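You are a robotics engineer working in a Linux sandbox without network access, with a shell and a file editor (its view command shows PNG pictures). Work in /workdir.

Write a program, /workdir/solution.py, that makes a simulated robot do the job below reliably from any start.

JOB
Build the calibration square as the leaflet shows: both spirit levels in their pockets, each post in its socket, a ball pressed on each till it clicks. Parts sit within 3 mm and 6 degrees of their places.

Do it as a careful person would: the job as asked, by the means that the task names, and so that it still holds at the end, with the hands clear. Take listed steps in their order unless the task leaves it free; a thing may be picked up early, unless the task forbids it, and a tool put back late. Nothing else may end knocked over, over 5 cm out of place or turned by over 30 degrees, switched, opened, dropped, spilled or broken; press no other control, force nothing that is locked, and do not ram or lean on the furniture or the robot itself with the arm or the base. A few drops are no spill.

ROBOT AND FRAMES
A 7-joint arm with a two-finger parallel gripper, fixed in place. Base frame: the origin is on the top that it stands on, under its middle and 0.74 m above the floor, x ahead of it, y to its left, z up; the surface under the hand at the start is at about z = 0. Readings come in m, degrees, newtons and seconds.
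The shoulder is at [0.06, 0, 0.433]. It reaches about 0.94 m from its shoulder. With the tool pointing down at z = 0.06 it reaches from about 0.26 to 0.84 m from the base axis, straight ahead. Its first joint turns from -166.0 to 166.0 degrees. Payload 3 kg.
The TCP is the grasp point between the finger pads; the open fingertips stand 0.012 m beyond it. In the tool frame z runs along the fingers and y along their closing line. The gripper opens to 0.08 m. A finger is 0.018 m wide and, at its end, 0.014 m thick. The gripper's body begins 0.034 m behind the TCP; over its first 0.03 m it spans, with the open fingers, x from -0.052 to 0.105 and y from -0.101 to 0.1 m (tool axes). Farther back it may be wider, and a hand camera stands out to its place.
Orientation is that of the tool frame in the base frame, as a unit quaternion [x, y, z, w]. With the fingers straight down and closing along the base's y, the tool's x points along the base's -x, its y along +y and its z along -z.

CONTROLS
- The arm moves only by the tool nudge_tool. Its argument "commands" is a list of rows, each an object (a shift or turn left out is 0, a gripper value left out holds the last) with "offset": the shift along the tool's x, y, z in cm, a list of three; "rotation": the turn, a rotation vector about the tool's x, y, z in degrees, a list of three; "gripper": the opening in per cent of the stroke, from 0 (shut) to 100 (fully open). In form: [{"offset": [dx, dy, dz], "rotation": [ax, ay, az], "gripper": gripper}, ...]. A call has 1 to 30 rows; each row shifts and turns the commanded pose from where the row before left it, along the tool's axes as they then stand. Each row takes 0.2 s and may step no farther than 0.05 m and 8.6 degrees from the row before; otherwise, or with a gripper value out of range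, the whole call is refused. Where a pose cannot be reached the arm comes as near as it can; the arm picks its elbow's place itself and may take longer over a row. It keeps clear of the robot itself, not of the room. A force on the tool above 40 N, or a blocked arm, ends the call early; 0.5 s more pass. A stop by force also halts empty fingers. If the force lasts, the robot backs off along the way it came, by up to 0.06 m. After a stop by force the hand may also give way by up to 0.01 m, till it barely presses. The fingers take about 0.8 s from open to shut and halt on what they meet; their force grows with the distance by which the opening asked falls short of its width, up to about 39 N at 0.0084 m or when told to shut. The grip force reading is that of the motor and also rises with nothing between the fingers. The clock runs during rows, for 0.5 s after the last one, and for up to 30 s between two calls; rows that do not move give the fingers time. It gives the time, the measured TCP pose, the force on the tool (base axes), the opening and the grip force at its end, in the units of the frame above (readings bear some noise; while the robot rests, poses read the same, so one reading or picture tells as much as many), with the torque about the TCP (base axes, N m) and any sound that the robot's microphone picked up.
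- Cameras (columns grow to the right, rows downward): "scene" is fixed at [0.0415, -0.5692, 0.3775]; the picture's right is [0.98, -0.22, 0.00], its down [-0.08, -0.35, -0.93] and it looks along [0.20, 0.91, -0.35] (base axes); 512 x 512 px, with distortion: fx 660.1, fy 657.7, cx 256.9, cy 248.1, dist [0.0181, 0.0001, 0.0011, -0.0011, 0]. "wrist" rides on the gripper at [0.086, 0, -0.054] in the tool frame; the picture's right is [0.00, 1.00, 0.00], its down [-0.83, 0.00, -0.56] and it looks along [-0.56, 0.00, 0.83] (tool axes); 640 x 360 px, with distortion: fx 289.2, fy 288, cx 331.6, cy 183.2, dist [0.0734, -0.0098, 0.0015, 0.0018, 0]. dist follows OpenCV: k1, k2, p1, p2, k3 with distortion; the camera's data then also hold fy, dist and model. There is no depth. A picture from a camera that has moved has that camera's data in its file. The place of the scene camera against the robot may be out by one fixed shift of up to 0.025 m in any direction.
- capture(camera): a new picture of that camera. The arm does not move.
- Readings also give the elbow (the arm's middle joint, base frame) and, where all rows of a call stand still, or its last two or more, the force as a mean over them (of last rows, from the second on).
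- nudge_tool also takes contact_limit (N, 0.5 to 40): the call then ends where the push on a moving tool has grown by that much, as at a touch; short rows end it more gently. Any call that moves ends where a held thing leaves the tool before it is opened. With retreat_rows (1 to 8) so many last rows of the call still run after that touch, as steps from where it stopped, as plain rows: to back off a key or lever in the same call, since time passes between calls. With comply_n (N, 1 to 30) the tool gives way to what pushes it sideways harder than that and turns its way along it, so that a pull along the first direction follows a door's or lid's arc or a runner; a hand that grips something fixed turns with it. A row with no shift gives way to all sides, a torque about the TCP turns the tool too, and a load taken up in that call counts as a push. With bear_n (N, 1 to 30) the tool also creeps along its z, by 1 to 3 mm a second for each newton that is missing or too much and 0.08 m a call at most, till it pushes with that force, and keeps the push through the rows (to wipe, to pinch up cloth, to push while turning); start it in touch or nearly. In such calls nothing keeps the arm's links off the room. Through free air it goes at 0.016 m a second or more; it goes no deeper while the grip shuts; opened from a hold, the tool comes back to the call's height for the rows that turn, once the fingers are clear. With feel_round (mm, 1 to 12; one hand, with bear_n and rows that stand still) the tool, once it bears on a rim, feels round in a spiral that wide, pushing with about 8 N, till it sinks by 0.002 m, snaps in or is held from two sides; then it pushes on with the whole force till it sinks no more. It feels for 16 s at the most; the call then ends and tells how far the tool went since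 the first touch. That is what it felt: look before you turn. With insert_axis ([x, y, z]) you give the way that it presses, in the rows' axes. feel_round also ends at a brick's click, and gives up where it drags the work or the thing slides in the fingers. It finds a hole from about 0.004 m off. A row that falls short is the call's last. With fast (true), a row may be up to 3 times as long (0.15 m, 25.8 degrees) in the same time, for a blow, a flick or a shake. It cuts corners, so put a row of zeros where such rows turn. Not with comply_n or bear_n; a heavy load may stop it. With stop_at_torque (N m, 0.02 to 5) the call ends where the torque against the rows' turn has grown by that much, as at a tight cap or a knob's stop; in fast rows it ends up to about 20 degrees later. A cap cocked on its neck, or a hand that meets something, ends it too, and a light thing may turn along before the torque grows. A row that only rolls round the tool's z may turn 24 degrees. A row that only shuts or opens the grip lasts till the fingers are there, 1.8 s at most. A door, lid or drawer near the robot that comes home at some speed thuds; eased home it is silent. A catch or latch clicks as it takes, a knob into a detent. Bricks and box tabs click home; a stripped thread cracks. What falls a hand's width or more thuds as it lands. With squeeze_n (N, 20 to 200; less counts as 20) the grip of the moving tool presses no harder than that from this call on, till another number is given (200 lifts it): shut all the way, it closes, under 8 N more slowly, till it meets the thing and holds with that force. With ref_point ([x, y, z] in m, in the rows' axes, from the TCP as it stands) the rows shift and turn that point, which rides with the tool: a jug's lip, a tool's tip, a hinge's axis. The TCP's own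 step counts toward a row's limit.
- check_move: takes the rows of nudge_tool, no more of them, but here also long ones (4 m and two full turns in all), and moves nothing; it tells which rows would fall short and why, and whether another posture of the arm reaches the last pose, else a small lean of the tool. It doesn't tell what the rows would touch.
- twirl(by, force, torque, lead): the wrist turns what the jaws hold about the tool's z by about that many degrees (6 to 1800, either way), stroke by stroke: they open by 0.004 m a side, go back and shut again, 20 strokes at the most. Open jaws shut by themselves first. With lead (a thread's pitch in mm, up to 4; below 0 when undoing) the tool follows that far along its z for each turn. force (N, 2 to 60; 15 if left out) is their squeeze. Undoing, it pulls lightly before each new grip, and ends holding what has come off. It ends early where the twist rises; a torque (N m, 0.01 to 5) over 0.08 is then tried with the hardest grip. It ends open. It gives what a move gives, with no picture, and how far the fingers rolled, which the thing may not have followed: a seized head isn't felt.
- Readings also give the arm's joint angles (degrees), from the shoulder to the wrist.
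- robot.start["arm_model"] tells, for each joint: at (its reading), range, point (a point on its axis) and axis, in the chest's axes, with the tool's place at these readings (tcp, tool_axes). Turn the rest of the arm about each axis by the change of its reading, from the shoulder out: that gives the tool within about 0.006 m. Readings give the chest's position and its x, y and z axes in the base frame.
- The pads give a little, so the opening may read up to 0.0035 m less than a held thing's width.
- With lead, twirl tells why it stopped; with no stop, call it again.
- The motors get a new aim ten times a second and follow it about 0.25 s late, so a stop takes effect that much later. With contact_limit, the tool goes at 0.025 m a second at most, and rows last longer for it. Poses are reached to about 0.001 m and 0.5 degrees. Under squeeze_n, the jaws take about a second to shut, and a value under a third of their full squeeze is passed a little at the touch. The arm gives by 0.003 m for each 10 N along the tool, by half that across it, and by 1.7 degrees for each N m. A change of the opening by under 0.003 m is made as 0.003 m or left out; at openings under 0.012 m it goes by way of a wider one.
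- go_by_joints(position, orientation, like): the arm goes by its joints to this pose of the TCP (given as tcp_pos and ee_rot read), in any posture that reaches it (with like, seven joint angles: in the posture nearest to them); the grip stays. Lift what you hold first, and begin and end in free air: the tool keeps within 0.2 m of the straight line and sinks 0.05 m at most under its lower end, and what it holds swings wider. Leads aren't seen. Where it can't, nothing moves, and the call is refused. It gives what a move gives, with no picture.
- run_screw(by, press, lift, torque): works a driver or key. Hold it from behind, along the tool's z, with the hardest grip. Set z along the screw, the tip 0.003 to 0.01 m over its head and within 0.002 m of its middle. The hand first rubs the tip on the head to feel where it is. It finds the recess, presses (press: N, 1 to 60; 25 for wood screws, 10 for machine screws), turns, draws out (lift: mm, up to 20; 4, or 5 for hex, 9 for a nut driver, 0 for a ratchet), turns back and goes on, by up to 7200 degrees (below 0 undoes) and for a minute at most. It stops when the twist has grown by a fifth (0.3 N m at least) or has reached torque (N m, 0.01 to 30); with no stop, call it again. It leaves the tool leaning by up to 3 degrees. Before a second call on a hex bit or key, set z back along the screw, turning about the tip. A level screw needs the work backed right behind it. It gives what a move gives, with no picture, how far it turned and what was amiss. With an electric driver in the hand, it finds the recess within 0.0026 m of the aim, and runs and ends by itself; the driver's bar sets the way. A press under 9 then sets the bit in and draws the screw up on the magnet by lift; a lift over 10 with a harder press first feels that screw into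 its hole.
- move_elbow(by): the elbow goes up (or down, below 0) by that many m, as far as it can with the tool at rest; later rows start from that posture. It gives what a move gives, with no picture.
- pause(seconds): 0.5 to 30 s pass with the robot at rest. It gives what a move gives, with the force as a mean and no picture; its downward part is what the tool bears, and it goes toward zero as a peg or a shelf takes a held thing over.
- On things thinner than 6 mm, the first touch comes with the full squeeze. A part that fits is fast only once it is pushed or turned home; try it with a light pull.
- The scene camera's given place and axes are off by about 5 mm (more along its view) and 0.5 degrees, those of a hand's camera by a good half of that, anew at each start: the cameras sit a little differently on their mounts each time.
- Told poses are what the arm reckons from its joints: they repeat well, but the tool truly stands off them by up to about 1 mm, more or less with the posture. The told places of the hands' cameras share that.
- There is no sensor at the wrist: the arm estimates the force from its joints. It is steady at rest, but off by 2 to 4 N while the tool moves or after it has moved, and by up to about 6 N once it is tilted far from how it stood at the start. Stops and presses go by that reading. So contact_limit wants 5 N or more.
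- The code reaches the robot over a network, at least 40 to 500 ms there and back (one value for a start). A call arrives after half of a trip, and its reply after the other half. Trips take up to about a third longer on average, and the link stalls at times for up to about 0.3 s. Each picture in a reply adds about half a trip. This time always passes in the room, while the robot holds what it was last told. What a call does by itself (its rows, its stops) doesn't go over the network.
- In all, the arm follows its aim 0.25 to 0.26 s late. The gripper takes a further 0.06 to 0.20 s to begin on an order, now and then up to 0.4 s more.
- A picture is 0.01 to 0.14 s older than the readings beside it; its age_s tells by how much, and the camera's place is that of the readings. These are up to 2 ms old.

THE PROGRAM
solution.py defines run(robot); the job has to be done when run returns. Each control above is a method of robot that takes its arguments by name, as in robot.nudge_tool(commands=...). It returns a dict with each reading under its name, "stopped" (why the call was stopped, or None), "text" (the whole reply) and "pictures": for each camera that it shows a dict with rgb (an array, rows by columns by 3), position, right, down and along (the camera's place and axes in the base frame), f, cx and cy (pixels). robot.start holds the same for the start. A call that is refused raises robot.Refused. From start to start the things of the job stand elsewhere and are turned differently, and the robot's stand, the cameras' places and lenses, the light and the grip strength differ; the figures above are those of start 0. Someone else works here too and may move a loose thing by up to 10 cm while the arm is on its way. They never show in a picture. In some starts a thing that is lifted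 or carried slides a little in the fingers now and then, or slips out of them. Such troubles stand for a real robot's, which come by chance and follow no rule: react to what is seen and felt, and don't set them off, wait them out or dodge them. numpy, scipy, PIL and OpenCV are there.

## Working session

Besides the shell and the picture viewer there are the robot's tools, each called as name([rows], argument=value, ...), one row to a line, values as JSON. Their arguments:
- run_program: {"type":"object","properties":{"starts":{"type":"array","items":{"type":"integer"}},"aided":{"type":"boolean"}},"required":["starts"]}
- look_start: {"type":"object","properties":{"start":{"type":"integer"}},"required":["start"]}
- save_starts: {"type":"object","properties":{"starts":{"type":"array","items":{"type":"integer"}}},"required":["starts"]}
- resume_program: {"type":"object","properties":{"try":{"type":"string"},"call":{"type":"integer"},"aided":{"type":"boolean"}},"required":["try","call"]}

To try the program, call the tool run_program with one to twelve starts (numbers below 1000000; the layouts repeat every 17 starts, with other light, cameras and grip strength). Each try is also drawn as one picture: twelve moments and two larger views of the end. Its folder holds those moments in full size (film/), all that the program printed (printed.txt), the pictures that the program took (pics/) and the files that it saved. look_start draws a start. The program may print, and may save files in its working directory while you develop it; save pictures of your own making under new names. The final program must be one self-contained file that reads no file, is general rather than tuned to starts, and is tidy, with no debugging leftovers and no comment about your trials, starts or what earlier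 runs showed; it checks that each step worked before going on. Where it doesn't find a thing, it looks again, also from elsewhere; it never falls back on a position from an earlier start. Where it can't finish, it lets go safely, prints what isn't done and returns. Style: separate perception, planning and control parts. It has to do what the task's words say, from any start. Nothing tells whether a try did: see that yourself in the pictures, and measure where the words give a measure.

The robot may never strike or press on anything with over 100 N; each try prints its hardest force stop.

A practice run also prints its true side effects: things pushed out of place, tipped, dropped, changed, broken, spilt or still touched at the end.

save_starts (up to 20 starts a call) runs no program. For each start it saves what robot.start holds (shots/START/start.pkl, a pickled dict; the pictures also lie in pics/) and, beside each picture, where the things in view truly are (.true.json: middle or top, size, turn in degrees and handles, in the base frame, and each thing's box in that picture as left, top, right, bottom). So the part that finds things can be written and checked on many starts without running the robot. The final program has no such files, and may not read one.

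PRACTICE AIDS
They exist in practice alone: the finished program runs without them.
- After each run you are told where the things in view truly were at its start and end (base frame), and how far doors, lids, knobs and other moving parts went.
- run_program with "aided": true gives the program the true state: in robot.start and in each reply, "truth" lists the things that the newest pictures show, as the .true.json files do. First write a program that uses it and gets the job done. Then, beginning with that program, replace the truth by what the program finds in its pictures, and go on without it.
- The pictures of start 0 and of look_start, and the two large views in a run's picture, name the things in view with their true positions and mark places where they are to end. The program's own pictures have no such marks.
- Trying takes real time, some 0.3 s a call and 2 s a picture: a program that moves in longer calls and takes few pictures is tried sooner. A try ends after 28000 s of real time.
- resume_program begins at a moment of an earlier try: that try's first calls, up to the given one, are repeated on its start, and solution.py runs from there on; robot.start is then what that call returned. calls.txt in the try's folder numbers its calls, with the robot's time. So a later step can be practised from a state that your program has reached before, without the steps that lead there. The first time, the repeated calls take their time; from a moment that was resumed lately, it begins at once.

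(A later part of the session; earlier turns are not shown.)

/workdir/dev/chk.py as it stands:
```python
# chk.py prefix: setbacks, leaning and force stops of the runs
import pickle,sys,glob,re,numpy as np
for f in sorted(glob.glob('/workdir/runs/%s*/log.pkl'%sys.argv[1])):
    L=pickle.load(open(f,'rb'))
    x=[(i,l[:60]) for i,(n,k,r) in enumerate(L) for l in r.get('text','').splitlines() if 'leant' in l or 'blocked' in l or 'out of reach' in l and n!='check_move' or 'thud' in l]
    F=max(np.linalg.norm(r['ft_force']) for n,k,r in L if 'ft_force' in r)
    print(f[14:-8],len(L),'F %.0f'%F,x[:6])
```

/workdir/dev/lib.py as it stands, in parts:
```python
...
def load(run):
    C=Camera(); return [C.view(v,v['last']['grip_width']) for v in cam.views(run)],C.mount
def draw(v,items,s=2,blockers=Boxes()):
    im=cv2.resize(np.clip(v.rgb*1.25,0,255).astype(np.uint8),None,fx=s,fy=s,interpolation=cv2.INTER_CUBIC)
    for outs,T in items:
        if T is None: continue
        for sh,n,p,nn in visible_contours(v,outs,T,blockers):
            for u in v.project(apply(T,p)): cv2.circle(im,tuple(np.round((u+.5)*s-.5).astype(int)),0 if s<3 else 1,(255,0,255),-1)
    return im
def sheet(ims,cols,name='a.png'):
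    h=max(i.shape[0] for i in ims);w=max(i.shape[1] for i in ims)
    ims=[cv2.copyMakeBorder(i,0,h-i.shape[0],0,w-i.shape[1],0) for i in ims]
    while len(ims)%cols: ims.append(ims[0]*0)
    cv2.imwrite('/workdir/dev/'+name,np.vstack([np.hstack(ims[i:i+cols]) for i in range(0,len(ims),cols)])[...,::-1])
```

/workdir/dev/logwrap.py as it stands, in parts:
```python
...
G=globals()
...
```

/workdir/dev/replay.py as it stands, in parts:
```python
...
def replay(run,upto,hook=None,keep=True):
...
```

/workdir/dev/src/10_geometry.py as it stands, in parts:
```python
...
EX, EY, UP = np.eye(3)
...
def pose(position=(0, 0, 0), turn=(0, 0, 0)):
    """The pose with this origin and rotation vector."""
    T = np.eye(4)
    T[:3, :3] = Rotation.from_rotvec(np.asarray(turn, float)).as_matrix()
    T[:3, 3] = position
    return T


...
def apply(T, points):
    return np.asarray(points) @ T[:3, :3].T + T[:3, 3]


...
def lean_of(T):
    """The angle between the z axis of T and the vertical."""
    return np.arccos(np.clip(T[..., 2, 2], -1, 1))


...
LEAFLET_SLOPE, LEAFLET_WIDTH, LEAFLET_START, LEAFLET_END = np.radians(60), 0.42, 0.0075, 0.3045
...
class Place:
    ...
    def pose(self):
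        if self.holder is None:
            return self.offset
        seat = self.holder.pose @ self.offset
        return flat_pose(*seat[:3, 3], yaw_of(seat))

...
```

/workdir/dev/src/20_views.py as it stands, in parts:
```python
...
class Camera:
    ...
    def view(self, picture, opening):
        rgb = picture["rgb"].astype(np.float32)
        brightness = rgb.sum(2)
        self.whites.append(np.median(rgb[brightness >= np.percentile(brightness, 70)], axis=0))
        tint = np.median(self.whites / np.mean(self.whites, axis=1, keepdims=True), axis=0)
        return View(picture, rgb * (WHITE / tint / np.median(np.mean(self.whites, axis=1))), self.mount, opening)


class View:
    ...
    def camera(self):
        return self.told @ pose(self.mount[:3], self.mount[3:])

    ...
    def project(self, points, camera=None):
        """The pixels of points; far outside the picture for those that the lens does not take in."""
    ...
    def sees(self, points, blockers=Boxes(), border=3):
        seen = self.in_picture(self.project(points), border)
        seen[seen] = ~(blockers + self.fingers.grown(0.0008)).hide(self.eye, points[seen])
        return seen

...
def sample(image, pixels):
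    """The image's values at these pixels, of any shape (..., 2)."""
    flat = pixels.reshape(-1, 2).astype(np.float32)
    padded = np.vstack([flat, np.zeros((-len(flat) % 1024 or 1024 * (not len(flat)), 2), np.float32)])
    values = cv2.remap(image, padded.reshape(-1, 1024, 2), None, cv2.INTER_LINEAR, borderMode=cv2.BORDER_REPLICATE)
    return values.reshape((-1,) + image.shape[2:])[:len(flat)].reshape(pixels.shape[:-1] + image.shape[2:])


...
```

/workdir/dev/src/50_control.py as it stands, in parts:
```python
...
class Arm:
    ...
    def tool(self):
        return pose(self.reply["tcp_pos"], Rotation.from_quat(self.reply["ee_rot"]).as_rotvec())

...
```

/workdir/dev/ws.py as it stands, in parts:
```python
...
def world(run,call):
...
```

View /workdir/runs/029_start208/film.png

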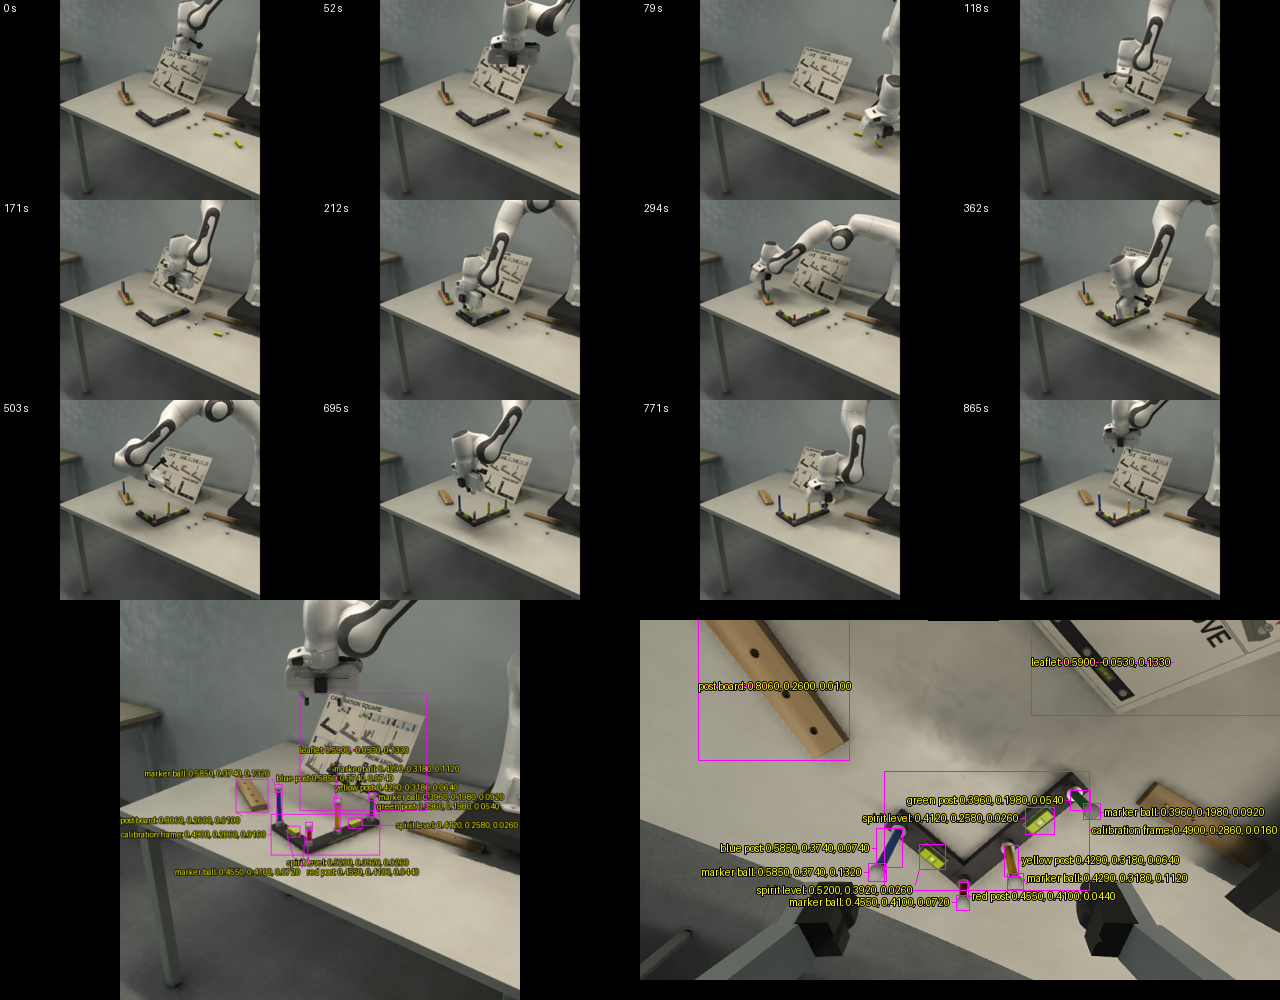

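```bash
cd /workdir/dev; cat > meas.py <<'E'
# meas.py file: lines "start fx fy fyaw | level x y z yaw ..." pasted from the replies; prints the worst misses in the frame's axes
import re,sys,numpy as np
S={"red":(0,0,.044),"yellow":(.095,0,.064),"blue":(0,.135,.074),"green":(.22,0,.054)}; BZ={"red":.072,"yellow":.112,"blue":.132,"green":.092}
for line in open(sys.argv[1]):
    if not line.strip(): continue
    name,rest=line.split(':',1); v=[np.array(list(map(float,p.split()))) for p in rest.split(';')]
    f=v[0]; a=np.radians(f[2]); R=np.array([[np.cos(a),-np.sin(a)],[np.sin(a),np.cos(a)]])
    loc=lambda p:np.append((p[:2]-f[:2])@R+(0.11,0.0675),p[2])
    lv=[min((np.linalg.norm(loc(p)-q),abs((p[3]-f[2]-t+90)%180-90)) for q,t in (((.1577,0,.026),0),((0,.0677,.026),90))) for p in v[1:3]]
    po=[np.linalg.norm(loc(p)-S[c]) for p,c in zip(v[3:7],("red","yellow","green","blue"))]
    ba=[min(np.linalg.norm(b-(*p[:2],BZ[c])) for b in v[7:11]) for p,c in zip(v[3:7],("red","yellow","green","blue"))]
    print(name,'levels %.1f mm %d deg, posts %.1f mm, balls %.1f mm'%(1e3*max(l[0] for l in lv),max(l[1] for l in lv),1e3*max(po),1e3*max(ba)))
E
cat > e029.txt <<'E'
200: .104 .514 25; .004 .467 .026 115; .176 .474 .026 25; .033 .406 .044; .119 .447 .064; .232 .5 .054; -.024 .528 .074; .232 .5 .092; .119 .447 .112; -.024 .528 .132; .033 .406 .072
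201: .396 .281 8; .287 .267 .026 -83; .452 .22 .026 -173; .296 .199 .044; .39 .212 .064; .514 .228 .054; .278 .333 .074; .39 .212 .112; .278 .333 .132; .296 .199 .072; .514 .228 .092
202: .199 -.317 -74; .169 -.211 .026 16; .147 -.381 .026 106; .104 -.23 .044; .13 -.321 .064; .164 -.442 .054; .234 -.193 .074; .234 -.193 .132; .13 -.321 .112; .164 -.442 .092; .104 -.23 .072
203: .439 .048 -111; .359 .028 .026 69; .479 .151 .026 159; .415 .175 .044; .381 .087 .064; .337 -.03 .054; .541 .127 .074; .381 .087 .112; .541 .127 .132; .337 -.03 .092; .415 .175 .072
204: .214 .32 -150; .31 .374 .026 -60; .139 .355 .026 -150; .276 .434 .044; .193 .386 .064; .085 .324 .054; .343 .317 .074; .085 .324 .092; .193 .386 .112; .343 .317 .132; .276 .434 .072
205: .414 .106 -104; .44 .213 .026 -13; .337 .075 .026 -104; .374 .229 .044; .352 .137 .064; .322 .015 .054; .505 .197 .074; .505 .197 .132; .374 .229 .072; .352 .137 .112; .322 .015 .092
206: .357 .214 -83; .344 .323 .026 7; .295 .159 .026 97; .277 .315 .044; .288 .221 .064; .303 .097 .054; .411 .331 .074; .288 .221 .112; .303 .097 .092; .277 .315 .072; .411 .331 .132
207: .102 -.267 -163; .036 -.217 .026 18; .207 -.234 .026 -72; .187 -.17 .044; .096 -.198 .064; -.023 -.235 .054; .227 -.299 .074; .187 -.17 .072; .096 -.198 .112; -.023 -.235 .092; .227 -.299 .132
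208: .49 .286 -105; .412 .258 .026 75; .52 .392 .026 -15; .455 .41 .044; .429 .318 .064; .396 .198 .054; .585 .374 .074; .455 .41 .072; .396 .198 .092; .585 .374 .132; .429 .318 .112
209: .532 -.18 98; .592 -.124 .026 -82; .546 -.29 .026 -172; .614 -.28 .044; .601 -.186 .064; .584 -.062 .054; .48 -.299 .074; .584 -.062 .092; .601 -.186 .112; .48 -.299 .132; .614 -.28 .072
210: .501 .084 -133; .419 .095 .026 -134; .577 .164 .026 -43; .527 .21 .044; .462 .141 .064; .377 .05 .054; .626 .118 .074; .527 .21 .072; .462 .141 .112; .626 .118 .132; .377 .05 .092
211: .533 .269 -38; .53 .187 .026 143; .446 .337 .026 -128; .404 .283 .044; .48 .225 .064; .578 .149 .054; .487 .39 .074; .48 .225 .112; .578 .149 .092; .404 .283 .072; .487 .39 .132
E
python meas.py e029.txt; python chk.py 029 | cut -c1-200; cat lib.py | head -40
```

```text
200 levels 1.0 mm 0 deg, posts 0.7 mm, balls 0.0 mm
201 levels 1.1 mm 1 deg, posts 1.5 mm, balls 0.0 mm
202 levels 0.5 mm 0 deg, posts 0.8 mm, balls 0.0 mm
203 levels 0.5 mm 0 deg, posts 0.9 mm, balls 0.0 mm
204 levels 1.0 mm 0 deg, posts 0.7 mm, balls 0.0 mm
205 levels 1.0 mm 1 deg, posts 1.3 mm, balls 0.0 mm
206 levels 1.0 mm 0 deg, posts 0.6 mm, balls 0.0 mm
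207 levels 1.1 mm 1 deg, posts 0.6 mm, balls 0.0 mm
208 levels 1.4 mm 0 deg, posts 1.8 mm, balls 0.0 mm
209 levels 1.5 mm 0 deg, posts 0.8 mm, balls 0.0 mm
210 levels 0.9 mm 1 deg, posts 0.7 mm, balls 0.0 mm
211 levels 1.1 mm 1 deg, posts 0.9 mm, balls 0.0 mm
029_start200 356 F 19 []
029_start201 379 F 23 []
029_start202 523 F 18 []
029_start203 378 F 18 []
029_start204 384 F 19 []
029_start205 347 F 17 []
029_start206 415 F 13 []
029_start207 416 F 14 []
029_start208 534 F 21 [(179, 'heard: thud'), (226, 'heard: thud')]
029_start209 472 F 19 []
029_start210 458 F 21 []
029_start211 387 F 23 []
import sys,os,time,pickle,glob
os.chdir('/workdir/dev'); sys.path.insert(0,'/workdir/dev')
for f in sorted(glob.glob('src/*.py')): exec(compile(open(f).read(),f,'exec'))
import cam, truth
def load(run):
    C=Camera(); return [C.view(v,v['last']['grip_width']) for v in cam.views(run)],C.mount
def draw(v,items,s=2,blockers=Boxes()):
    im=cv2.resize(np.clip(v.rgb*1.25,0,255).astype(np.uint8),None,fx=s,fy=s,interpolation=cv2.INTER_CUBIC)
    for outs,T in items:
        if T is None: continue
        for sh,n,p,nn in visible_contours(v,outs,T,blockers):
            for u in v.project(apply(T,p)): cv2.circle(im,tuple(np.round((u+.5)*s-.5).astype(int)),0 if s<3 else 1,(255,0,255),-1)
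    return im
def sheet(ims,cols,name='a.png'):
    h=max(i.shape[0] for i in ims);w=max(i.shape[1] for i in ims)
    ims=[cv2.copyMakeBorder(i,0,h-i.shape[0],0,w-i.shape[1],0) for i in ims]
    while len(ims)%cols: ims.append(ims[0]*0)
    cv2.imwrite('/workdir/dev/'+name,np.vstack([np.hstack(ims[i:i+cols]) for i in range(0,len(ims),cols)])[...,::-1])
```

```bash
cd /workdir/dev; cat > lf.py <<'E'
from lib import *
import replay as R_,io,contextlib
ims=[]
for run in sys.argv[1:]:
    with contextlib.redirect_stdout(io.StringIO()): G,J,V,L=R_.replay(run,32)
    T=J.world.leaflet.pose@pose(turn=LEAFLET_SLOPE*EX)
    xs,ys=np.meshgrid(np.linspace(-.21,.21,420),np.linspace(.3045,.0075,297))
    P=apply(T,np.stack([xs,ys,0*xs],-1).reshape(-1,3)).reshape(297,420,3)
    best=np.zeros((297,420)); im=np.zeros((297,420,3))
    for v in V.values():
        w=v.eye-P; q=(w@T[:3,2])/np.linalg.norm(w,axis=2)**3*v.sees(P.reshape(-1,3)).reshape(297,420)
        s=sample(v.rgb,v.project(P)); m=q>best; im[m]=s[m]; best[m]=q[m]
    ims.append(np.clip(im*1.3,0,255).astype(np.uint8))
sheet(ims,3)
E
OMP_NUM_THREADS=1 timeout 550 python lf.py 029_start20{0,1,2,3,4,5,6,7,8,9} 029_start210 029_start211
```

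```text
(no output)
```

View /workdir/dev/a.png

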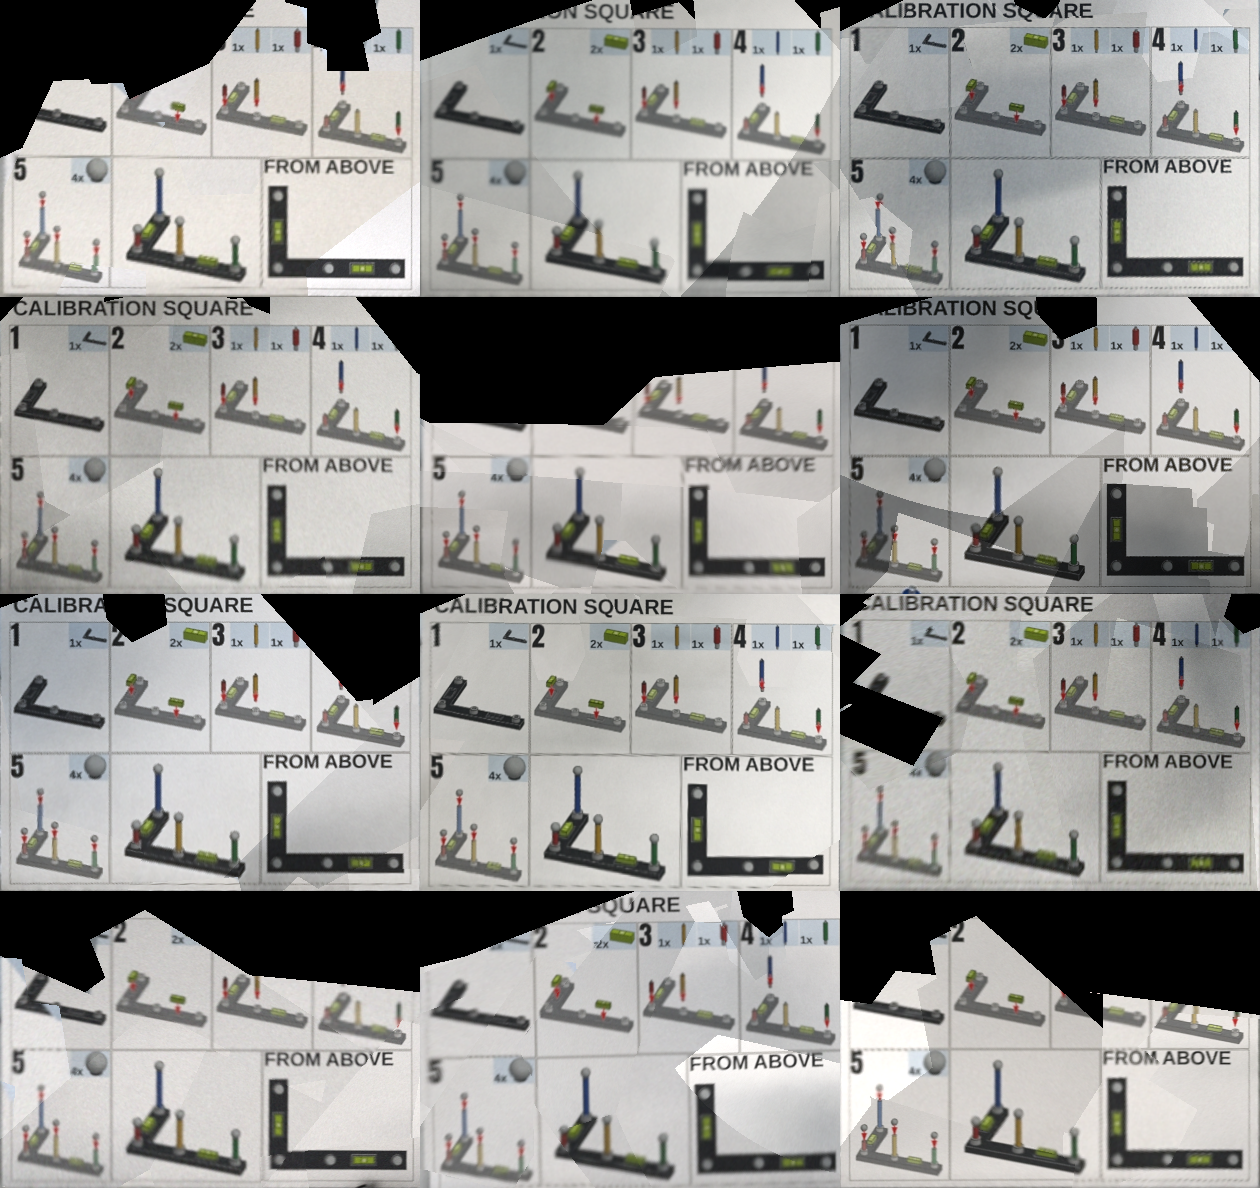

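```bash
cd /workdir/dev; python - <<'E'
import pickle,glob
for f in sorted(glob.glob('/workdir/runs/029*/log.pkl')):
    L=pickle.load(open(f,'rb'))
    print(f[18:-8],[l[7:40] for n,k,r in L for l in r.get('text','').splitlines() if l.startswith('heard')])
E
grep -n -B16 -A3 "did not go in" ../runs/029_start207/trace.txt | cut -c1-170 | head -30; echo; grep -n -B14 -A8 "does not seem" ../runs/029_start208/trace.txt | cut -c1-170; head -5 ../runs/029_start208/calls.txt
```

```text
start200 ['snap', 'snap', 'snap', 'snap']
start201 ['snap', 'snap', 'snap', 'snap']
start202 ['snap', 'snap', 'snap', 'snap']
start203 ['snap', 'snap', 'snap', 'snap']
start204 ['snap', 'snap', 'snap', 'snap']
start205 ['snap', 'snap', 'snap', 'snap']
start206 ['snap', 'snap', 'snap', 'snap']
start207 ['snap', 'snap', 'snap', 'snap']
start208 ['thud', 'thud', 'snap', 'snap', 'snap', 'snap']
start209 ['snap', 'snap', 'snap', 'snap']
start210 ['snap', 'snap', 'snap', 'snap']
start211 ['snap', 'snap', 'snap', 'snap']
112- 286 fit_hold sup 0.95 seen 0.64 d [ 0.  0. -0.] turn [ 0. -0. -0.] 
113- 286 track green post n3 sup 0.90 seen 0.87 d [-0.2  0.1 -0.1] turn [-0.3 -0.1  0. ] 
114- 289 _insert off [0.6 0.4 0.7] F [-1.   0.5  8.8] 
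115- 292 put done ball c0.5 at [-0.024 -0.237  0.098] yaw 91 tilt 20 open 26 rise 20 -> the ball on the green post 
116- 292 plan_pick ball c0.9 at [ 0.242 -0.647  0.017] yaw 30 tilt 30 open 27 rise 30 -> None 
117- 297 track ball n1 sup 0.79 seen 1.00 d [-1.5  1.5  0. ] turn [0. 0. 0.] 
118- 299 track ball n2 sup 0.70 seen 1.00 d [ 1.  -1.3 -0.1] turn [0. 0. 0.] 
119- 301 track ball n3 sup 0.70 seen 1.00 d [0.  0.3 0.7] turn [0. 0. 0.] 
120- 304 fit_hold sup 0.98 seen 0.64 d [ 0.  -0.7  0.1] turn [ 0. -0. -0.] 
121- 304 take done width 17.6 
122- 320 fit_hold sup 1.00 seen 0.62 d [-0.3  0.1  0.2] turn [ 0. -0. -0.] 
123- 321 track yellow post n1 sup 0.56 seen 1.00 d [-0.3 -1.1 -0.1] turn [ 0.   0.1 -0. ] 
124- 323 fit_hold sup 1.00 seen 0.62 d [-0.2 -0.   0.2] turn [ 0. -0. -0.] 
125- 323 track yellow post n2 sup 0.67 seen 1.00 d [ 1.4 -0.3 -0.5] turn [0.4 0.9 0. ] 
126- 325 fit_hold sup 1.00 seen 0.60 d [-0.2 -0.   0.2] turn [ 0. -0. -0.] 
127- 325 track yellow post n3 sup 0.70 seen 0.62 d [-0.5 -1.5 -0.4] turn [ 0.9 -0.7  0. ] 
128: 346 _insert SETBACK the ball did not go in
129: 346 put SETBACK the ball did not go in
130- 351 fit_hold sup 1.00 seen 0.60 d [-0.4  0.  -0.1] turn [ 0. -0.  0.] 
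131- 353 fit_hold sup 0.96 seen 0.60 d [-0.2  0.   0.1] turn [ 0. -0.  0.] 
132- 355 fit_hold sup 1.00 seen 0.60 d [-0.2 -0.   0.1] turn [-0. -0.  0.] 

70- 190 update_world 4 views missing [] (3s)
71- 190 plan_pick yellow post c6.9 at [0.325 0.294 0.019] yaw 178 tilt -25 open 47 rise 25 -> None (2s)
72- 195 track yellow post n1 sup 0.96 seen 1.00 d [-1.5  0.2 -0.9] turn [-0.   0.6  0. ] 
73- 197 track yellow post n2 sup 0.91 seen 1.00 d [ 0.7  0.2 -0.5] turn [ 0.4 -0.4 -0.4] 
74- 199 track yellow post n3 sup 0.83 seen 0.83 d [-0.3 -0.2  0.1] turn [-0.6  0.6 -0.3] 
75- 202 fit_hold sup 0.78 seen 1.00 d [ 7.6  0.5 13.2] turn [ 0.2 12.3  0.4] 
76- 202 take done width 10.5 
77- 219 fit_hold sup 0.96 seen 0.93 d [-3.3 -0.1  2.5] turn [-0.1  0.5 -0.1] 
78- 220 track frame n1 sup 0.86 seen 0.48 d [ 1.1  0.2 -0.2] turn [0. 0. 0.] 
79- 222 fit_hold sup 0.96 seen 0.91 d [-0.1  0.   0.1] turn [-0. -0. -0.] 
80- 222 track frame n2 sup 0.89 seen 0.43 d [0.  0.  0.1] turn [ 0.  0. -0.] 
81- 224 fit_hold sup 1.00 seen 0.89 d [-0.1 -0.   0.1] turn [-0.   0.1 -0. ] 
82- 224 track frame n3 sup 0.87 seen 0.40 d [-0.1  0.  -0.1] turn [ 0.  0. -0.] 
83- 225 _insert off [-0.1  1.  -0.4] F [ 0.7  1.6 -2.1] 
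84: 228 put SETBACK the yellow post does not seem to sit right
85- 237 forget yellow post 
86- 237 update_world 4 views missing [] 
87- 237 plan_pick yellow post c4.0 at [0.24  0.426 0.015] yaw -147 tilt -25 open 26 rise 25 -> None (3s)
88- 242 track yellow post n1 sup 0.71 seen 1.00 d [2.6 0.8 0.1] turn [ 0.1 -0.1 -0.1] 
89- 244 track yellow post n2 sup 0.55 seen 0.99 d [-0.4  0.3  0.4] turn [ 0.4  0.  -0.1] 
90- 246 track yellow post n3 sup 0.56 seen 0.93 d [-0.6 -1.2  1.2] turn [-0.8  0.2 -0.1] 
91- 249 fit_hold sup 1.00 seen 0.69 d [-0.2 -0.  -0.3] turn [0.1 0.3 0.2] 
92- 249 take done width 10.7 
1 0.2 s capture
2 1.6 s nudge_tool
3 4.2 s go_by_joints
4 4.6 s capture
5 7.7 s go_by_joints
```

```bash
cd /workdir/dev; cat pics.py; OMP_NUM_THREADS=1 python pics.py 029_start208:219 029_start208:222 029_start208:224 029_start208:228; python calls.py 029_start208 224 228 | cut -c1-250
```

```text
# pics.py run:call ... -> a.png
import pickle,sys,cv2,numpy as np
ims=[];C={}
for a in sys.argv[1:]:
    run,c=a.split(':'); c=int(c)
    L=C.get(run) or C.setdefault(run,pickle.load(open(f'/workdir/runs/{run}/log.pkl','rb')))
    while 'wrist' not in L[c][2].get('pictures',{}): c-=1
    im=cv2.imdecode(L[c][2]['pictures']['wrist']['rgb'],1)[...,::-1].copy()
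    cv2.putText(im,f'{run[4:]}:{c}',(5,15),0,.5,(0,0,255),1); ims.append(im)
while len(ims)%2: ims.append(ims[0]*0)
cv2.imwrite('a.png',np.vstack([np.hstack(ims[i:i+2]) for i in range(0,len(ims),2)]))
224 capture tool [443.44 320.77 118.46]
225 nudge_tool 18 rows sum [ -0.61   0.27 -26.91] lim 6.0 grip None tcp [442.7 322.1  97.1] F [0.7, 1.6, -2.1] w 0.0105 t 381.8 stopped in row 16: the force on the tool changed by as much as was asked; the commanded pose now lies on the row's line, a
226 nudge_tool 1 rows sum [0. 0. 0.] lim None grip 23.75 tcp [442.7 322.1  97.1] F [0.7, 1.8, -2.2] w 0.0185 t 383.1  ['heard: thud']
227 nudge_tool 17 rows sum [84.98 20.09 88.32] lim None grip None tcp [526.9 341.4 185.2] F [0.8, -0.5, -1.4] w 0.0185 t 387.3  
228 capture tool [526.68 340.81 185.11]
```

View /workdir/dev/a.png

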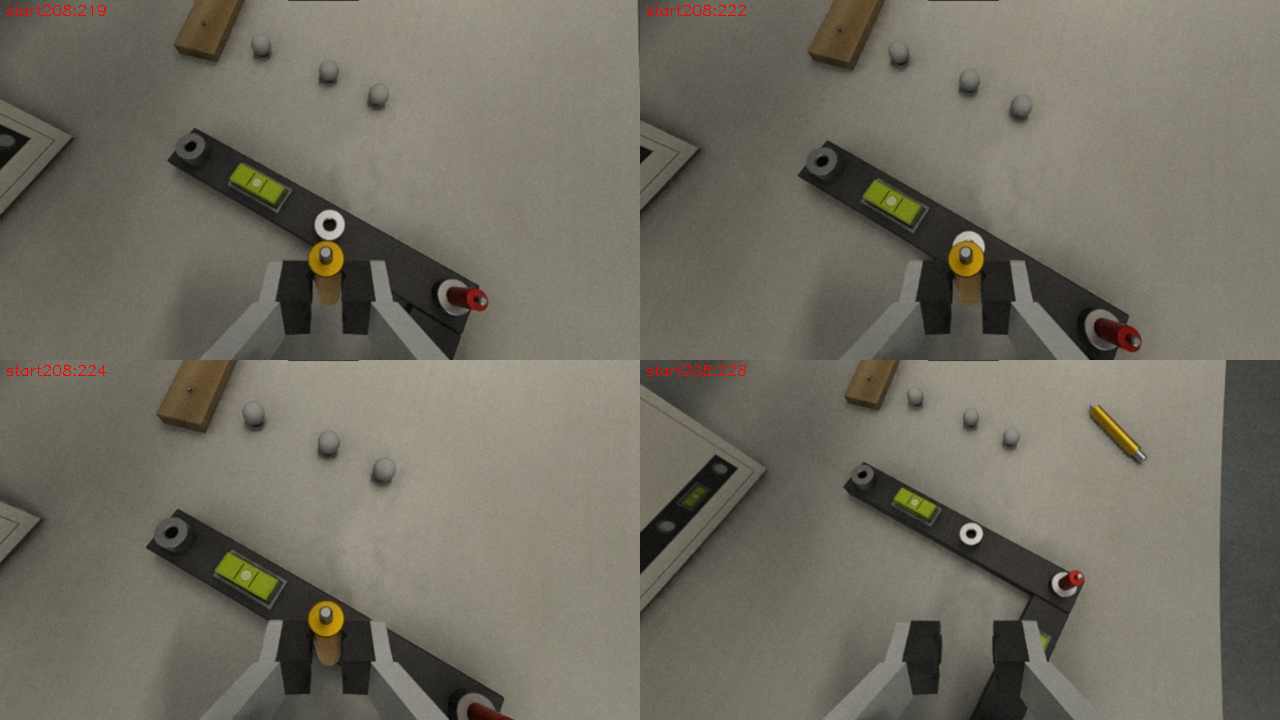

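```bash
cd /workdir/runs; grep -c "" /dev/null; grep -H "does not seem" 02[2-9]*/printed.txt | cut -c1-140; ls -d 02[2-9]* | wc -l; grep -h "" 02[5-9]*/printed.txt | grep -v "^real" | sed -E 's/^[^:]*: //; s/(red|green|blue|yellow) //' | sort | uniq -c | sort -rn | head -30
```

```text
0
022_start48/printed.txt:At the ball on the yellow post: the ball does not seem to sit right.
023_start42/printed.txt:At the yellow post: the yellow post does not seem to sit right.
023_start42/printed.txt:At the yellow post: the yellow post does not seem to sit right.
023_start5/printed.txt:At the yellow post: the yellow post does not seem to sit right.
024_start35/printed.txt:At the blue post: the blue post does not seem to sit right.
024_start35/printed.txt:At the blue post: the blue post does not seem to sit right.
025_start59/printed.txt:At the blue post: the blue post does not seem to sit right.
026_start72/printed.txt:At the level in the short arm: the spirit level does not seem to sit right.
029_start208/printed.txt:At the yellow post: the yellow post does not seem to sit right.
79
     34 no part for it is in reach.
     27 the ball is turned otherwise than it seemed.
     15 there is no free route.
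     13 the robot refused: it found no way there; nothing moved.
     13 the post slipped out of the fingers.
      9 the arm stopped on its way: the held thing left the tool; the commanded pose is now the measuone.
      8 the ball slipped out of the fingers.
      8 the ball is no longer where it was.
      8 the arm cannot go down here.
      7 the spirit level is no longer where it was.
      5 the ball on the post.
      3 the frame is no longer where it was.
      2 things lie otherwise than planned.
      2 the post.
      2 the post does not seem to sit right.
      2 the ball did not go in.
      1 the spirit level slipped out of the fingers.
      1 the spirit level does not seem to sit right.
      1 the post is no longer where it was.
      1 the post did not go in.
      1 the level in the short arm.
```

```bash
cd /workdir/dev; for r in 025_start59 024_start35 023_start5 023_start42; do echo $r; grep -B9 "does not seem" ../runs/$r/trace.txt | grep -v "track frame" | cut -c1-130; done; cat > /workdir/solution.py <<'E'
import pickle
def run(robot):
    r=robot.capture(camera="wrist")
    pickle.dump(r,open('shot.pkl','wb'))
    print([t for t in r.get('truth',[]) if 'post' in str(t.get('name'))])
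E
```

```text
025_start59
 199 fit_hold sup 0.98 seen 0.47 d [-0.  -1.1 -0.1] turn [0.5 0.4 0.2] 
 199 take done width 11.8 
 207 fit_hold sup 0.99 seen 0.47 d [-0.1 -0.1 -0.2] turn [ 0.2 -0.2  0. ] 
 210 fit_hold sup 0.95 seen 0.47 d [ 0.   0.  -0.1] turn [-0.  0. -0.] 
 212 fit_hold sup 0.94 seen 0.48 d [ 0.   0.1 -0.1] turn [-0.  0. -0.] 
 213 _insert off [ 0.8 -1.1  2.8] F [-0.9  0.3  0.5] 
 216 put SETBACK the blue post does not seem to sit right
024_start35
 408 fit_hold sup 0.69 seen 0.76 d [-0.4  0.2 -0.3] turn [ 0.2 -0.2 -0. ] 
 408 take done width 11.2 
 417 fit_hold sup 0.70 seen 0.80 d [-0.3 -0.   1.5] turn [ 0.1 -4.3 -0. ] 
 420 fit_hold sup 0.68 seen 0.80 d [-0.3 -0.2 -0.1] turn [ 0.1 -0.4  0. ] 
 422 fit_hold sup 0.75 seen 0.80 d [-0.2 -0.1  0.1] turn [0.2 0.1 0. ] 
 423 _insert off [-0.3 -0.9 -1.7] F [-0.7  0.  -0.1] 
 426 put SETBACK the blue post does not seem to sit right
--
 496 take done width 10.9 
 507 fit_hold sup 0.12 seen 0.73 d [0.1 0.3 0.1] turn [-0.1 -0.8 -0.3] 
 510 fit_hold sup 0.23 seen 0.74 d [-0.1  0.4 -0.2] turn [-0.2 -0.6 -0.3] 
 512 fit_hold sup 0.19 seen 0.73 d [-0.   0.1 -0.1] turn [ 0.1 -0.4  0.2] 
 515 feel_round stopped in row 5: it sank and bears again, or is held from two sides; the commanded pose i 
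 515 _insert off [ 0.5  0.8 -2.2] F [1.   0.62 1.32] 
 518 put SETBACK the blue post does not seem to sit right
023_start5
 371 fit_hold sup 1.00 seen 0.45 d [ 0.  -0.6  0. ] turn [ 1.4 -0.1 -0. ] 
 371 take done width 11.4 
 379 fit_hold sup 1.00 seen 0.47 d [-0.  -0.1  0. ] turn [ 0.2 -0.2  0. ] 
 382 fit_hold sup 1.00 seen 0.49 d [-0. -0.  0.] turn [ 0.  -0.2  0. ] 
 384 fit_hold sup 1.00 seen 0.48 d [-0. -0.  0.] turn [ 0.1 -0.1  0. ] 
 385 _insert off [ 0.4 -0.5  4.2] F [ 0.4 -1.9  0.7] 
 388 put SETBACK the yellow post does not seem to sit right
023_start42
 134 fit_hold sup 0.98 seen 0.54 d [-3.3 -0.2  4.6] turn [0.2 2.4 0.1] 
 134 take done width 11.0 
 150 fit_hold sup 0.92 seen 0.57 d [-1.9 -0.2  1.9] turn [0.1 0.9 0.1] 
 153 fit_hold sup 0.97 seen 0.57 d [-0.1 -0.  -0. ] turn [ 0.  -0.1 -0. ] 
 155 fit_hold sup 0.93 seen 0.58 d [-2.2  0.1  2.3] turn [-0.1  1.  -0.1] 
 156 _insert off [0.8 0.3 1.6] F [ 0.9 -1.7 -0.6] 
 159 put SETBACK the yellow post does not seem to sit right
--
 180 fit_hold sup 0.93 seen 0.75 d [ 0.2 -0.6 15.1] turn [ 0.1 10.2 -0. ] 
 180 take done width 10.6 
 188 fit_hold sup 0.97 seen 1.00 d [ 2.9 -0.1 -1.9] turn [0.1 0.4 0.1] 
 191 fit_hold sup 1.00 seen 1.00 d [ 0.1 -0.1 -0.1] turn [-0.  0.  0.] 
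 193 fit_hold sup 1.00 seen 1.00 d [ 0.1 -0.  -0.1] turn [ 0. -0. -0.] 
 194 _insert off [ 1.2  0.4 -2. ] F [ 0.3  0.6 -3.7] 
 197 put SETBACK the yellow post does not seem to sit right
```

resume_program(try="029_start208", call=225, aided=true)

```text
start 208: the program ran to its end; ended at 382 s after 1 calls; force stops 0; side effects: square post1 is still touched; picture: runs/030_start208/film.png
truly, at the start (base frame, m): calibration frame middle [0.49, 0.286, 0.016], turned -105.0 degrees; spirit level middle [0.04, 0.327, 0.008], turned -44.0 degrees; spirit level middle [0.148, 0.306, 0.008], turned -172.0 degrees; red post middle [0.784, 0.273, 0.032], turned 148.0 degrees; yellow post middle [0.869, 0.22, 0.052], turned 148.0 degrees; green post middle [0.742, 0.299, 0.042], turned 148.0 degrees; blue post middle [0.827, 0.247, 0.062], turned 148.0 degrees; marker ball middle [0.297, 0.331, 0.01], turned 164.0 degrees; marker ball middle [0.283, 0.28, 0.01], turned 74.0 degrees; marker ball middle [0.117, 0.267, 0.01], turned 34.0 degrees; marker ball middle [0.271, 0.209, 0.01], turned -23.0 degrees; leaflet middle [0.59, -0.053, 0.133], turned 168.0 degrees; ball board middle [0.19, 0.15, 0.009], turned 180.0 degrees
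truly, at the end (base frame, m): calibration frame middle [0.49, 0.286, 0.016], turned -105.0 degrees; spirit level middle [0.412, 0.258, 0.026], turned 75.0 degrees; spirit level middle [0.52, 0.392, 0.026], turned -15.0 degrees; red post middle [0.454, 0.41, 0.044], turned 11.0 degrees; yellow post middle [0.437, 0.321, 0.065], turned 71.0 degrees; green post middle [0.742, 0.3, 0.042], turned 148.0 degrees; blue post middle [0.827, 0.247, 0.062], turned 148.0 degrees; marker ball middle [0.297, 0.331, 0.01], turned 164.0 degrees; marker ball middle [0.283, 0.28, 0.01], turned 74.0 degrees; marker ball middle [0.117, 0.267, 0.01], turned 34.0 degrees; marker ball middle [0.271, 0.209, 0.01], turned -23.0 degrees; ball board middle [0.19, 0.15, 0.009], turned 180.0 degrees; post board middle [0.806, 0.26, 0.01], turned 148.0 degrees; leaflet middle [0.59, -0.053, 0.133], turned 168.0 degrees
[{'name': 'red post', 'centre': [0.454, 0.41, 0.044], 'size': [0.012, 0.012, 0.05], 'yaw': 11.0, 'tilt': 0, 'foot_top_z': [0.019, 0.069]}, {'name': 'yellow post', 'centre': [0.437, 0.321, 0.065], 'size': [0.012, 0.012, 0.09], 'yaw': 71.0, 'tilt': 12, 'foot_top_z': [0.019, 0.11]}, {'name': 'green post', 'centre': [0.742, 0.3, 0.042], 'size': [0.012, 0.012, 0.07], 'yaw': 148.0, 'tilt': 0, 'foot_top_z': [0.007, 0.077]}, {'name': 'blue post', 'centre': [0.827, 0.247, 0.062], 'size': [0.012, 0.012, 0.11], 'yaw': 148.0, 'tilt': 0, 'foot_top_z': [0.007, 0.117]}, {'name': 'post board', 'centre': [0.806, 0.26, 0.01], 'size': [0.21, 0.05, 0.02], 'yaw': 148.0, 'tilt': 0, 'foot_top_z': [0.0, 0.02]}]
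```

```bash
cd /workdir/dev; cat > q10.py <<'E'
from lib import *
import replay as R_,io,contextlib
run,call,shot=sys.argv[1],int(sys.argv[2]),sys.argv[3]
with contextlib.redirect_stdout(io.StringIO()): G,J,V,L=R_.replay(run,call)
r=pickle.load(open(f'/workdir/runs/{shot}/shot.pkl','rb'))
v=J.arm.camera.view(r['pictures']['wrist'],r['grip_width']); h=J.world.hold
f=G['fit_hold'](v,h); T=v.tool@f.pose; T0=v.tool@h.offset
print('sup',f.support,f.seen,'lean',np.degrees(lean_of(T)),np.degrees(lean_of(T0)),(T[:3,3]*1e3).round(1),(T0[:3,3]*1e3).round(1),(J.hand.way.place.pose[:3,3]*1e3).round(1))
v0=V[max(V)]
sheet([draw(v0,[(h.part.outlines,v0.tool@h.offset)],3)[500:,600:1400],draw(v,[(h.part.outlines,T0)],3)[500:,600:1400]],2)
E
OMP_NUM_THREADS=1 python q10.py 029_start208 225 030_start208
```

```text
Traceback (most recent call last):
  File "/workdir/dev/q10.py", line 6, in <module>
    v=J.arm.camera.view(r['pictures']['wrist'],r['grip_width']); h=J.world.hold
                                               ~^^^^^^^^^^^^^^
KeyError: 'grip_width'
```

View /workdir/dev/a.png

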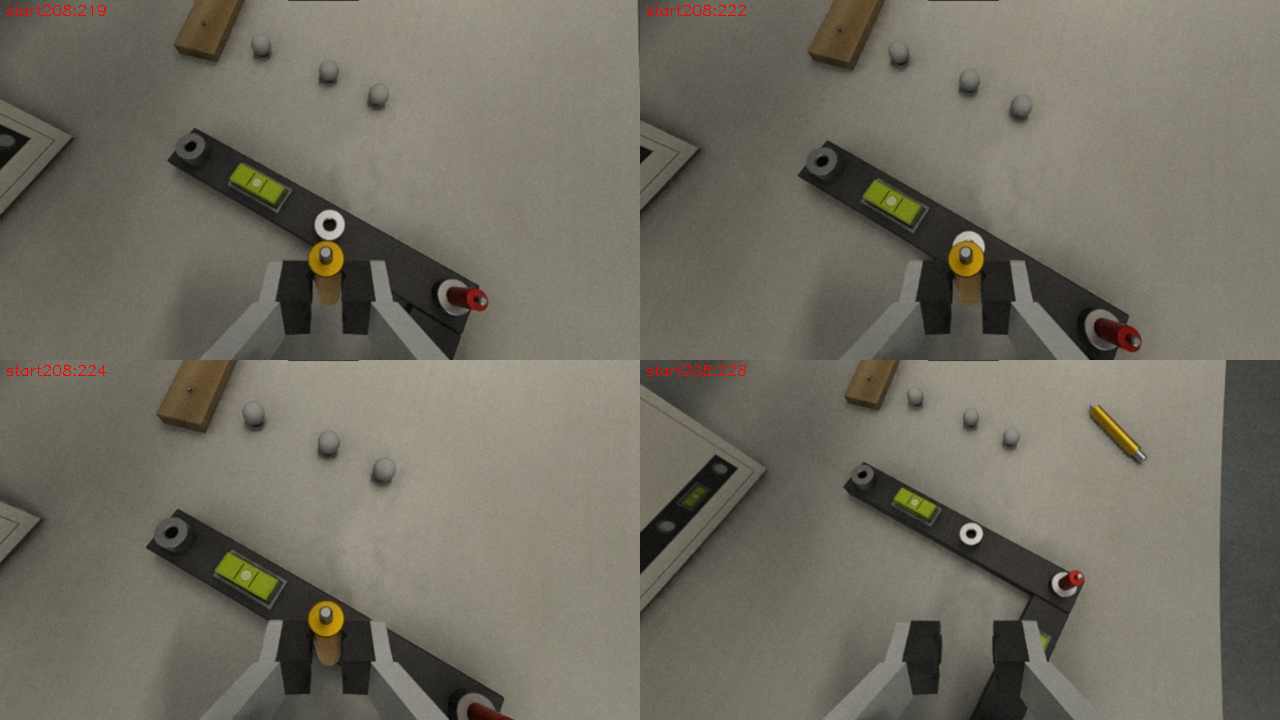

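```bash
cd /workdir/dev; sed -i "s/r\['grip_width'\]/J.arm.opening/" q10.py; OMP_NUM_THREADS=1 python q10.py 029_start208 225 030_start208
```

```text
sup 0.98 0.8771929824561403 lean 0.0 0.0 [431.1 318.3  31.8] [431.1 318.3  32. ] [430.8 318.1  32.2]
```

View /workdir/dev/a.png

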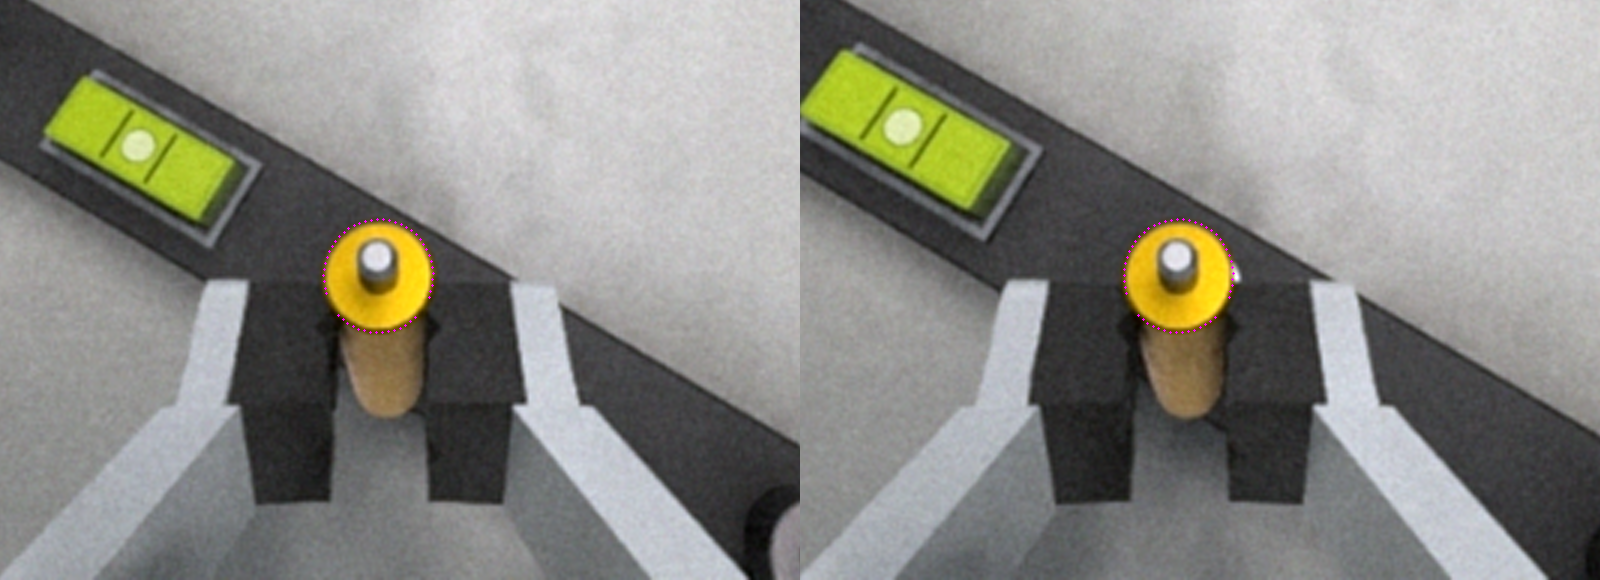

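```bash
cd /workdir/dev; ls -t | head -60 | tr '\n' ' '; echo; grep -l "fit_hold" *.py; du -sh *.pkl 2>/dev/null | head -20
```

```text
a.png q10.py lf.py e029.txt meas.py o1.txt o2.txt q9.py q8.py q7.py q6.py q5.py q4.py ce4.py q3.py q2.py q1.py chk.py pe.py tw.py ws.py ns3.py ns2.py ns.py ce3.py ce2.py old_new_collar.txt ts.py ce.py new_track.py te.py src he5.py he4.py he3.py he2.py fr.py hv.py he.py cs.py bc.py hs.py fh.py pt3.py pt2.py pt.py e5.py d8.py pics.py e4.py trap.py lr.py e3.py e2.py e1.py d7.py sp.py d6.py sl2.py sl.py 
fh.py
h0.py
h1.py
h2.py
he.py
he4.py
he5.py
hs.py
logwrap.py
q10.py
x_probe2.py
```

```bash
cd /workdir/dev; for f in hs.py he.py he5.py; do echo "#### $f"; cat $f; done; ls -la /workdir/*.pkl /tmp/*.pkl /workdir/data 2>/dev/null | head
```

```text
#### hs.py
# collects hold sequences (pre-grip view, views with the part in hand, truth) -> /tmp/hs_RUN.pkl
from lib import *
import replay as R_, io, contextlib
def pack(v):
    im=np.clip(v.rgb*.8+.5,0,255).astype(np.uint8); im[:60]=0; im[:,:170]=0; im[:,490:]=0
    return dict(png=cv2.imencode('.png',im)[1],mount=v.mount.copy(),fingers=(v.fingers.poses,v.fingers.halves),**{a:getattr(v,a) for a in('told','focal','centre','dist','size','tool')})
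def unpack(x):
    v=View.__new__(View); v.__dict__.update(x); v.rgb=cv2.imdecode(x['png'],1).astype(np.float32)/.8; v.fingers=Boxes(*x['fingers']); v.shades={}; return v
def collect(run):
    seqs=[]; cur={}
    def hook(G,R):
        f=G['fit_hold']; tr=G['track']
        def track(w,t,v): cur['pre']=v[-1]; return tr(w,t,v)
        def g(v,h):
            if cur.get('hold') is not h: cur['hold']=h; seqs.append(dict(run=run,name=h.part.name,offset=h.offset.copy(),pre=pack(cur['pre']),looks=[]))
            r=f(v,h); t=[t for t in v.truth or [] if h.part.name in t['name'] and np.linalg.norm(np.array(t['centre'])-v.tool[:3,3])<.07]
            seqs[-1]['looks'].append(dict(call=R.i,view=pack(v),got=r.pose,truth=min(t,key=lambda t:np.linalg.norm(np.array(t['centre'])-v.tool[:3,3])) if t else None)); return r
        G['fit_hold']=g; G['track']=track
    try:
        with contextlib.redirect_stdout(io.StringIO()): R_.replay(run,700,hook,False)
    except AssertionError as e: print(run,e)
    pickle.dump(seqs,open(f'/tmp/hs_{run}.pkl','wb')); return len(seqs)
if __name__=='__main__':
    from multiprocessing import Pool
    print(Pool(2,maxtasksperchild=1).map(collect,sys.argv[1:],1))
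#### he.py
# evaluates fit_hold variants on the hold sequences
from hs import *
def seqs(kind=None):
    out=[]
    for f in sorted(glob.glob('/tmp/hs_0*.pkl')): out+=[s for s in pickle.load(open(f,'rb')) if kind is None or kind in s['name']]
    return out
def mk(name): return make_ball() if name=='ball' else make_level() if 'level' in name else make_post(name.split()[0])
def centre(part,T): return apply(T,(POST_LENGTH[part.colour]+PIN-SPIGOT)/2*UP) if part.kind=='post' else T[:3,3]
def err(part,tool,off,t): return (centre(part,tool@off)-np.array(t['centre']))@tool[:3,:3]*1e3
if __name__=='__main__':
    S=seqs(); print(len(S),sum(len(s['looks']) for s in S))
    rows=[]
    for s in S:
        part=mk(s['name'])
        for i,l in enumerate(s['looks']):
            if l['truth']: rows.append((s['run'],s['name'],l['call'],err(part,l['view']['tool'],l['got'],l['truth']),err(part,l['view']['tool'],s['offset'],l['truth'])))
    bias={r:np.median([x[4] for x in rows if x[0]==r],axis=0) for r in {x[0] for x in rows}}
    pickle.dump(bias,open('/tmp/hbias.pkl','wb'))
    for x in rows:
        a,b=x[3]-bias[x[0]],x[4]-bias[x[0]]
        if np.linalg.norm(a)>2.5 or np.linalg.norm(b)>2.5: print(x[0],x[1],x[2],'got',a.round(1),'unmoved',b.round(1))
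#### he5.py
# sequential run over the real sequences: the change of the estimate against the true change
from he import *
from multiprocessing import Pool
def one(s):
    part=mk(s['name']); h=Hold(part,s['offset']); out=[]
    for l in s['looks']:
        v=unpack(l['view']); f=fit_hold(v,h); h.offset=f.pose if f.support>.3 else h.offset
        if l['truth']:
            t=l['truth']; out.append((l['call'],err(part,v.tool,h.offset,t),err(part,v.tool,s['offset'],t),np.degrees(lean_of(v.tool@h.offset))-t['tilt'],f.support))
    return s['run'],s['name'],out
if __name__=='__main__':
    for run,name,out in Pool(2).map(one,seqs()):
        o=[x for x in out if np.linalg.norm((x[1]-x[2])[::2])>2 or np.linalg.norm(x[1])>7]
        for x in o[:1]+o[1:][-1:]: print(run,name,x[0],'new',x[1].round(1),'unmoved',x[2].round(1),'lean err %.0f sup %.2f'%x[3:])
-rw-r--r-- 1 agent agent     3136 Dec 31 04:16 /tmp/a.pkl
-rw-r--r-- 1 agent agent     3097 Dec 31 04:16 /tmp/b.pkl
-rw-r--r-- 1 agent agent    54687 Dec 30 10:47 /tmp/b1.pkl
-rw-r--r-- 1 agent agent  6637017 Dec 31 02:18 /tmp/cs_016_start2.pkl
-rw-r--r-- 1 agent agent  5022977 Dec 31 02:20 /tmp/cs_018_start9.pkl
-rw-r--r-- 1 agent agent  4302842 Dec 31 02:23 /tmp/cs_019_start15.pkl
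-rw-r--r-- 1 agent agent 12452656 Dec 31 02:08 /tmp/cs_020_start35.pkl
-rw-r--r-- 1 agent agent  7886042 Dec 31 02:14 /tmp/cs_020_start38.pkl
-rw-r--r-- 1 agent agent  4892013 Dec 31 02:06 /tmp/cs_021_start35.pkl
-rw-r--r-- 1 agent agent  4114870 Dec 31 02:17 /tmp/cs_021_start42.pkl
```

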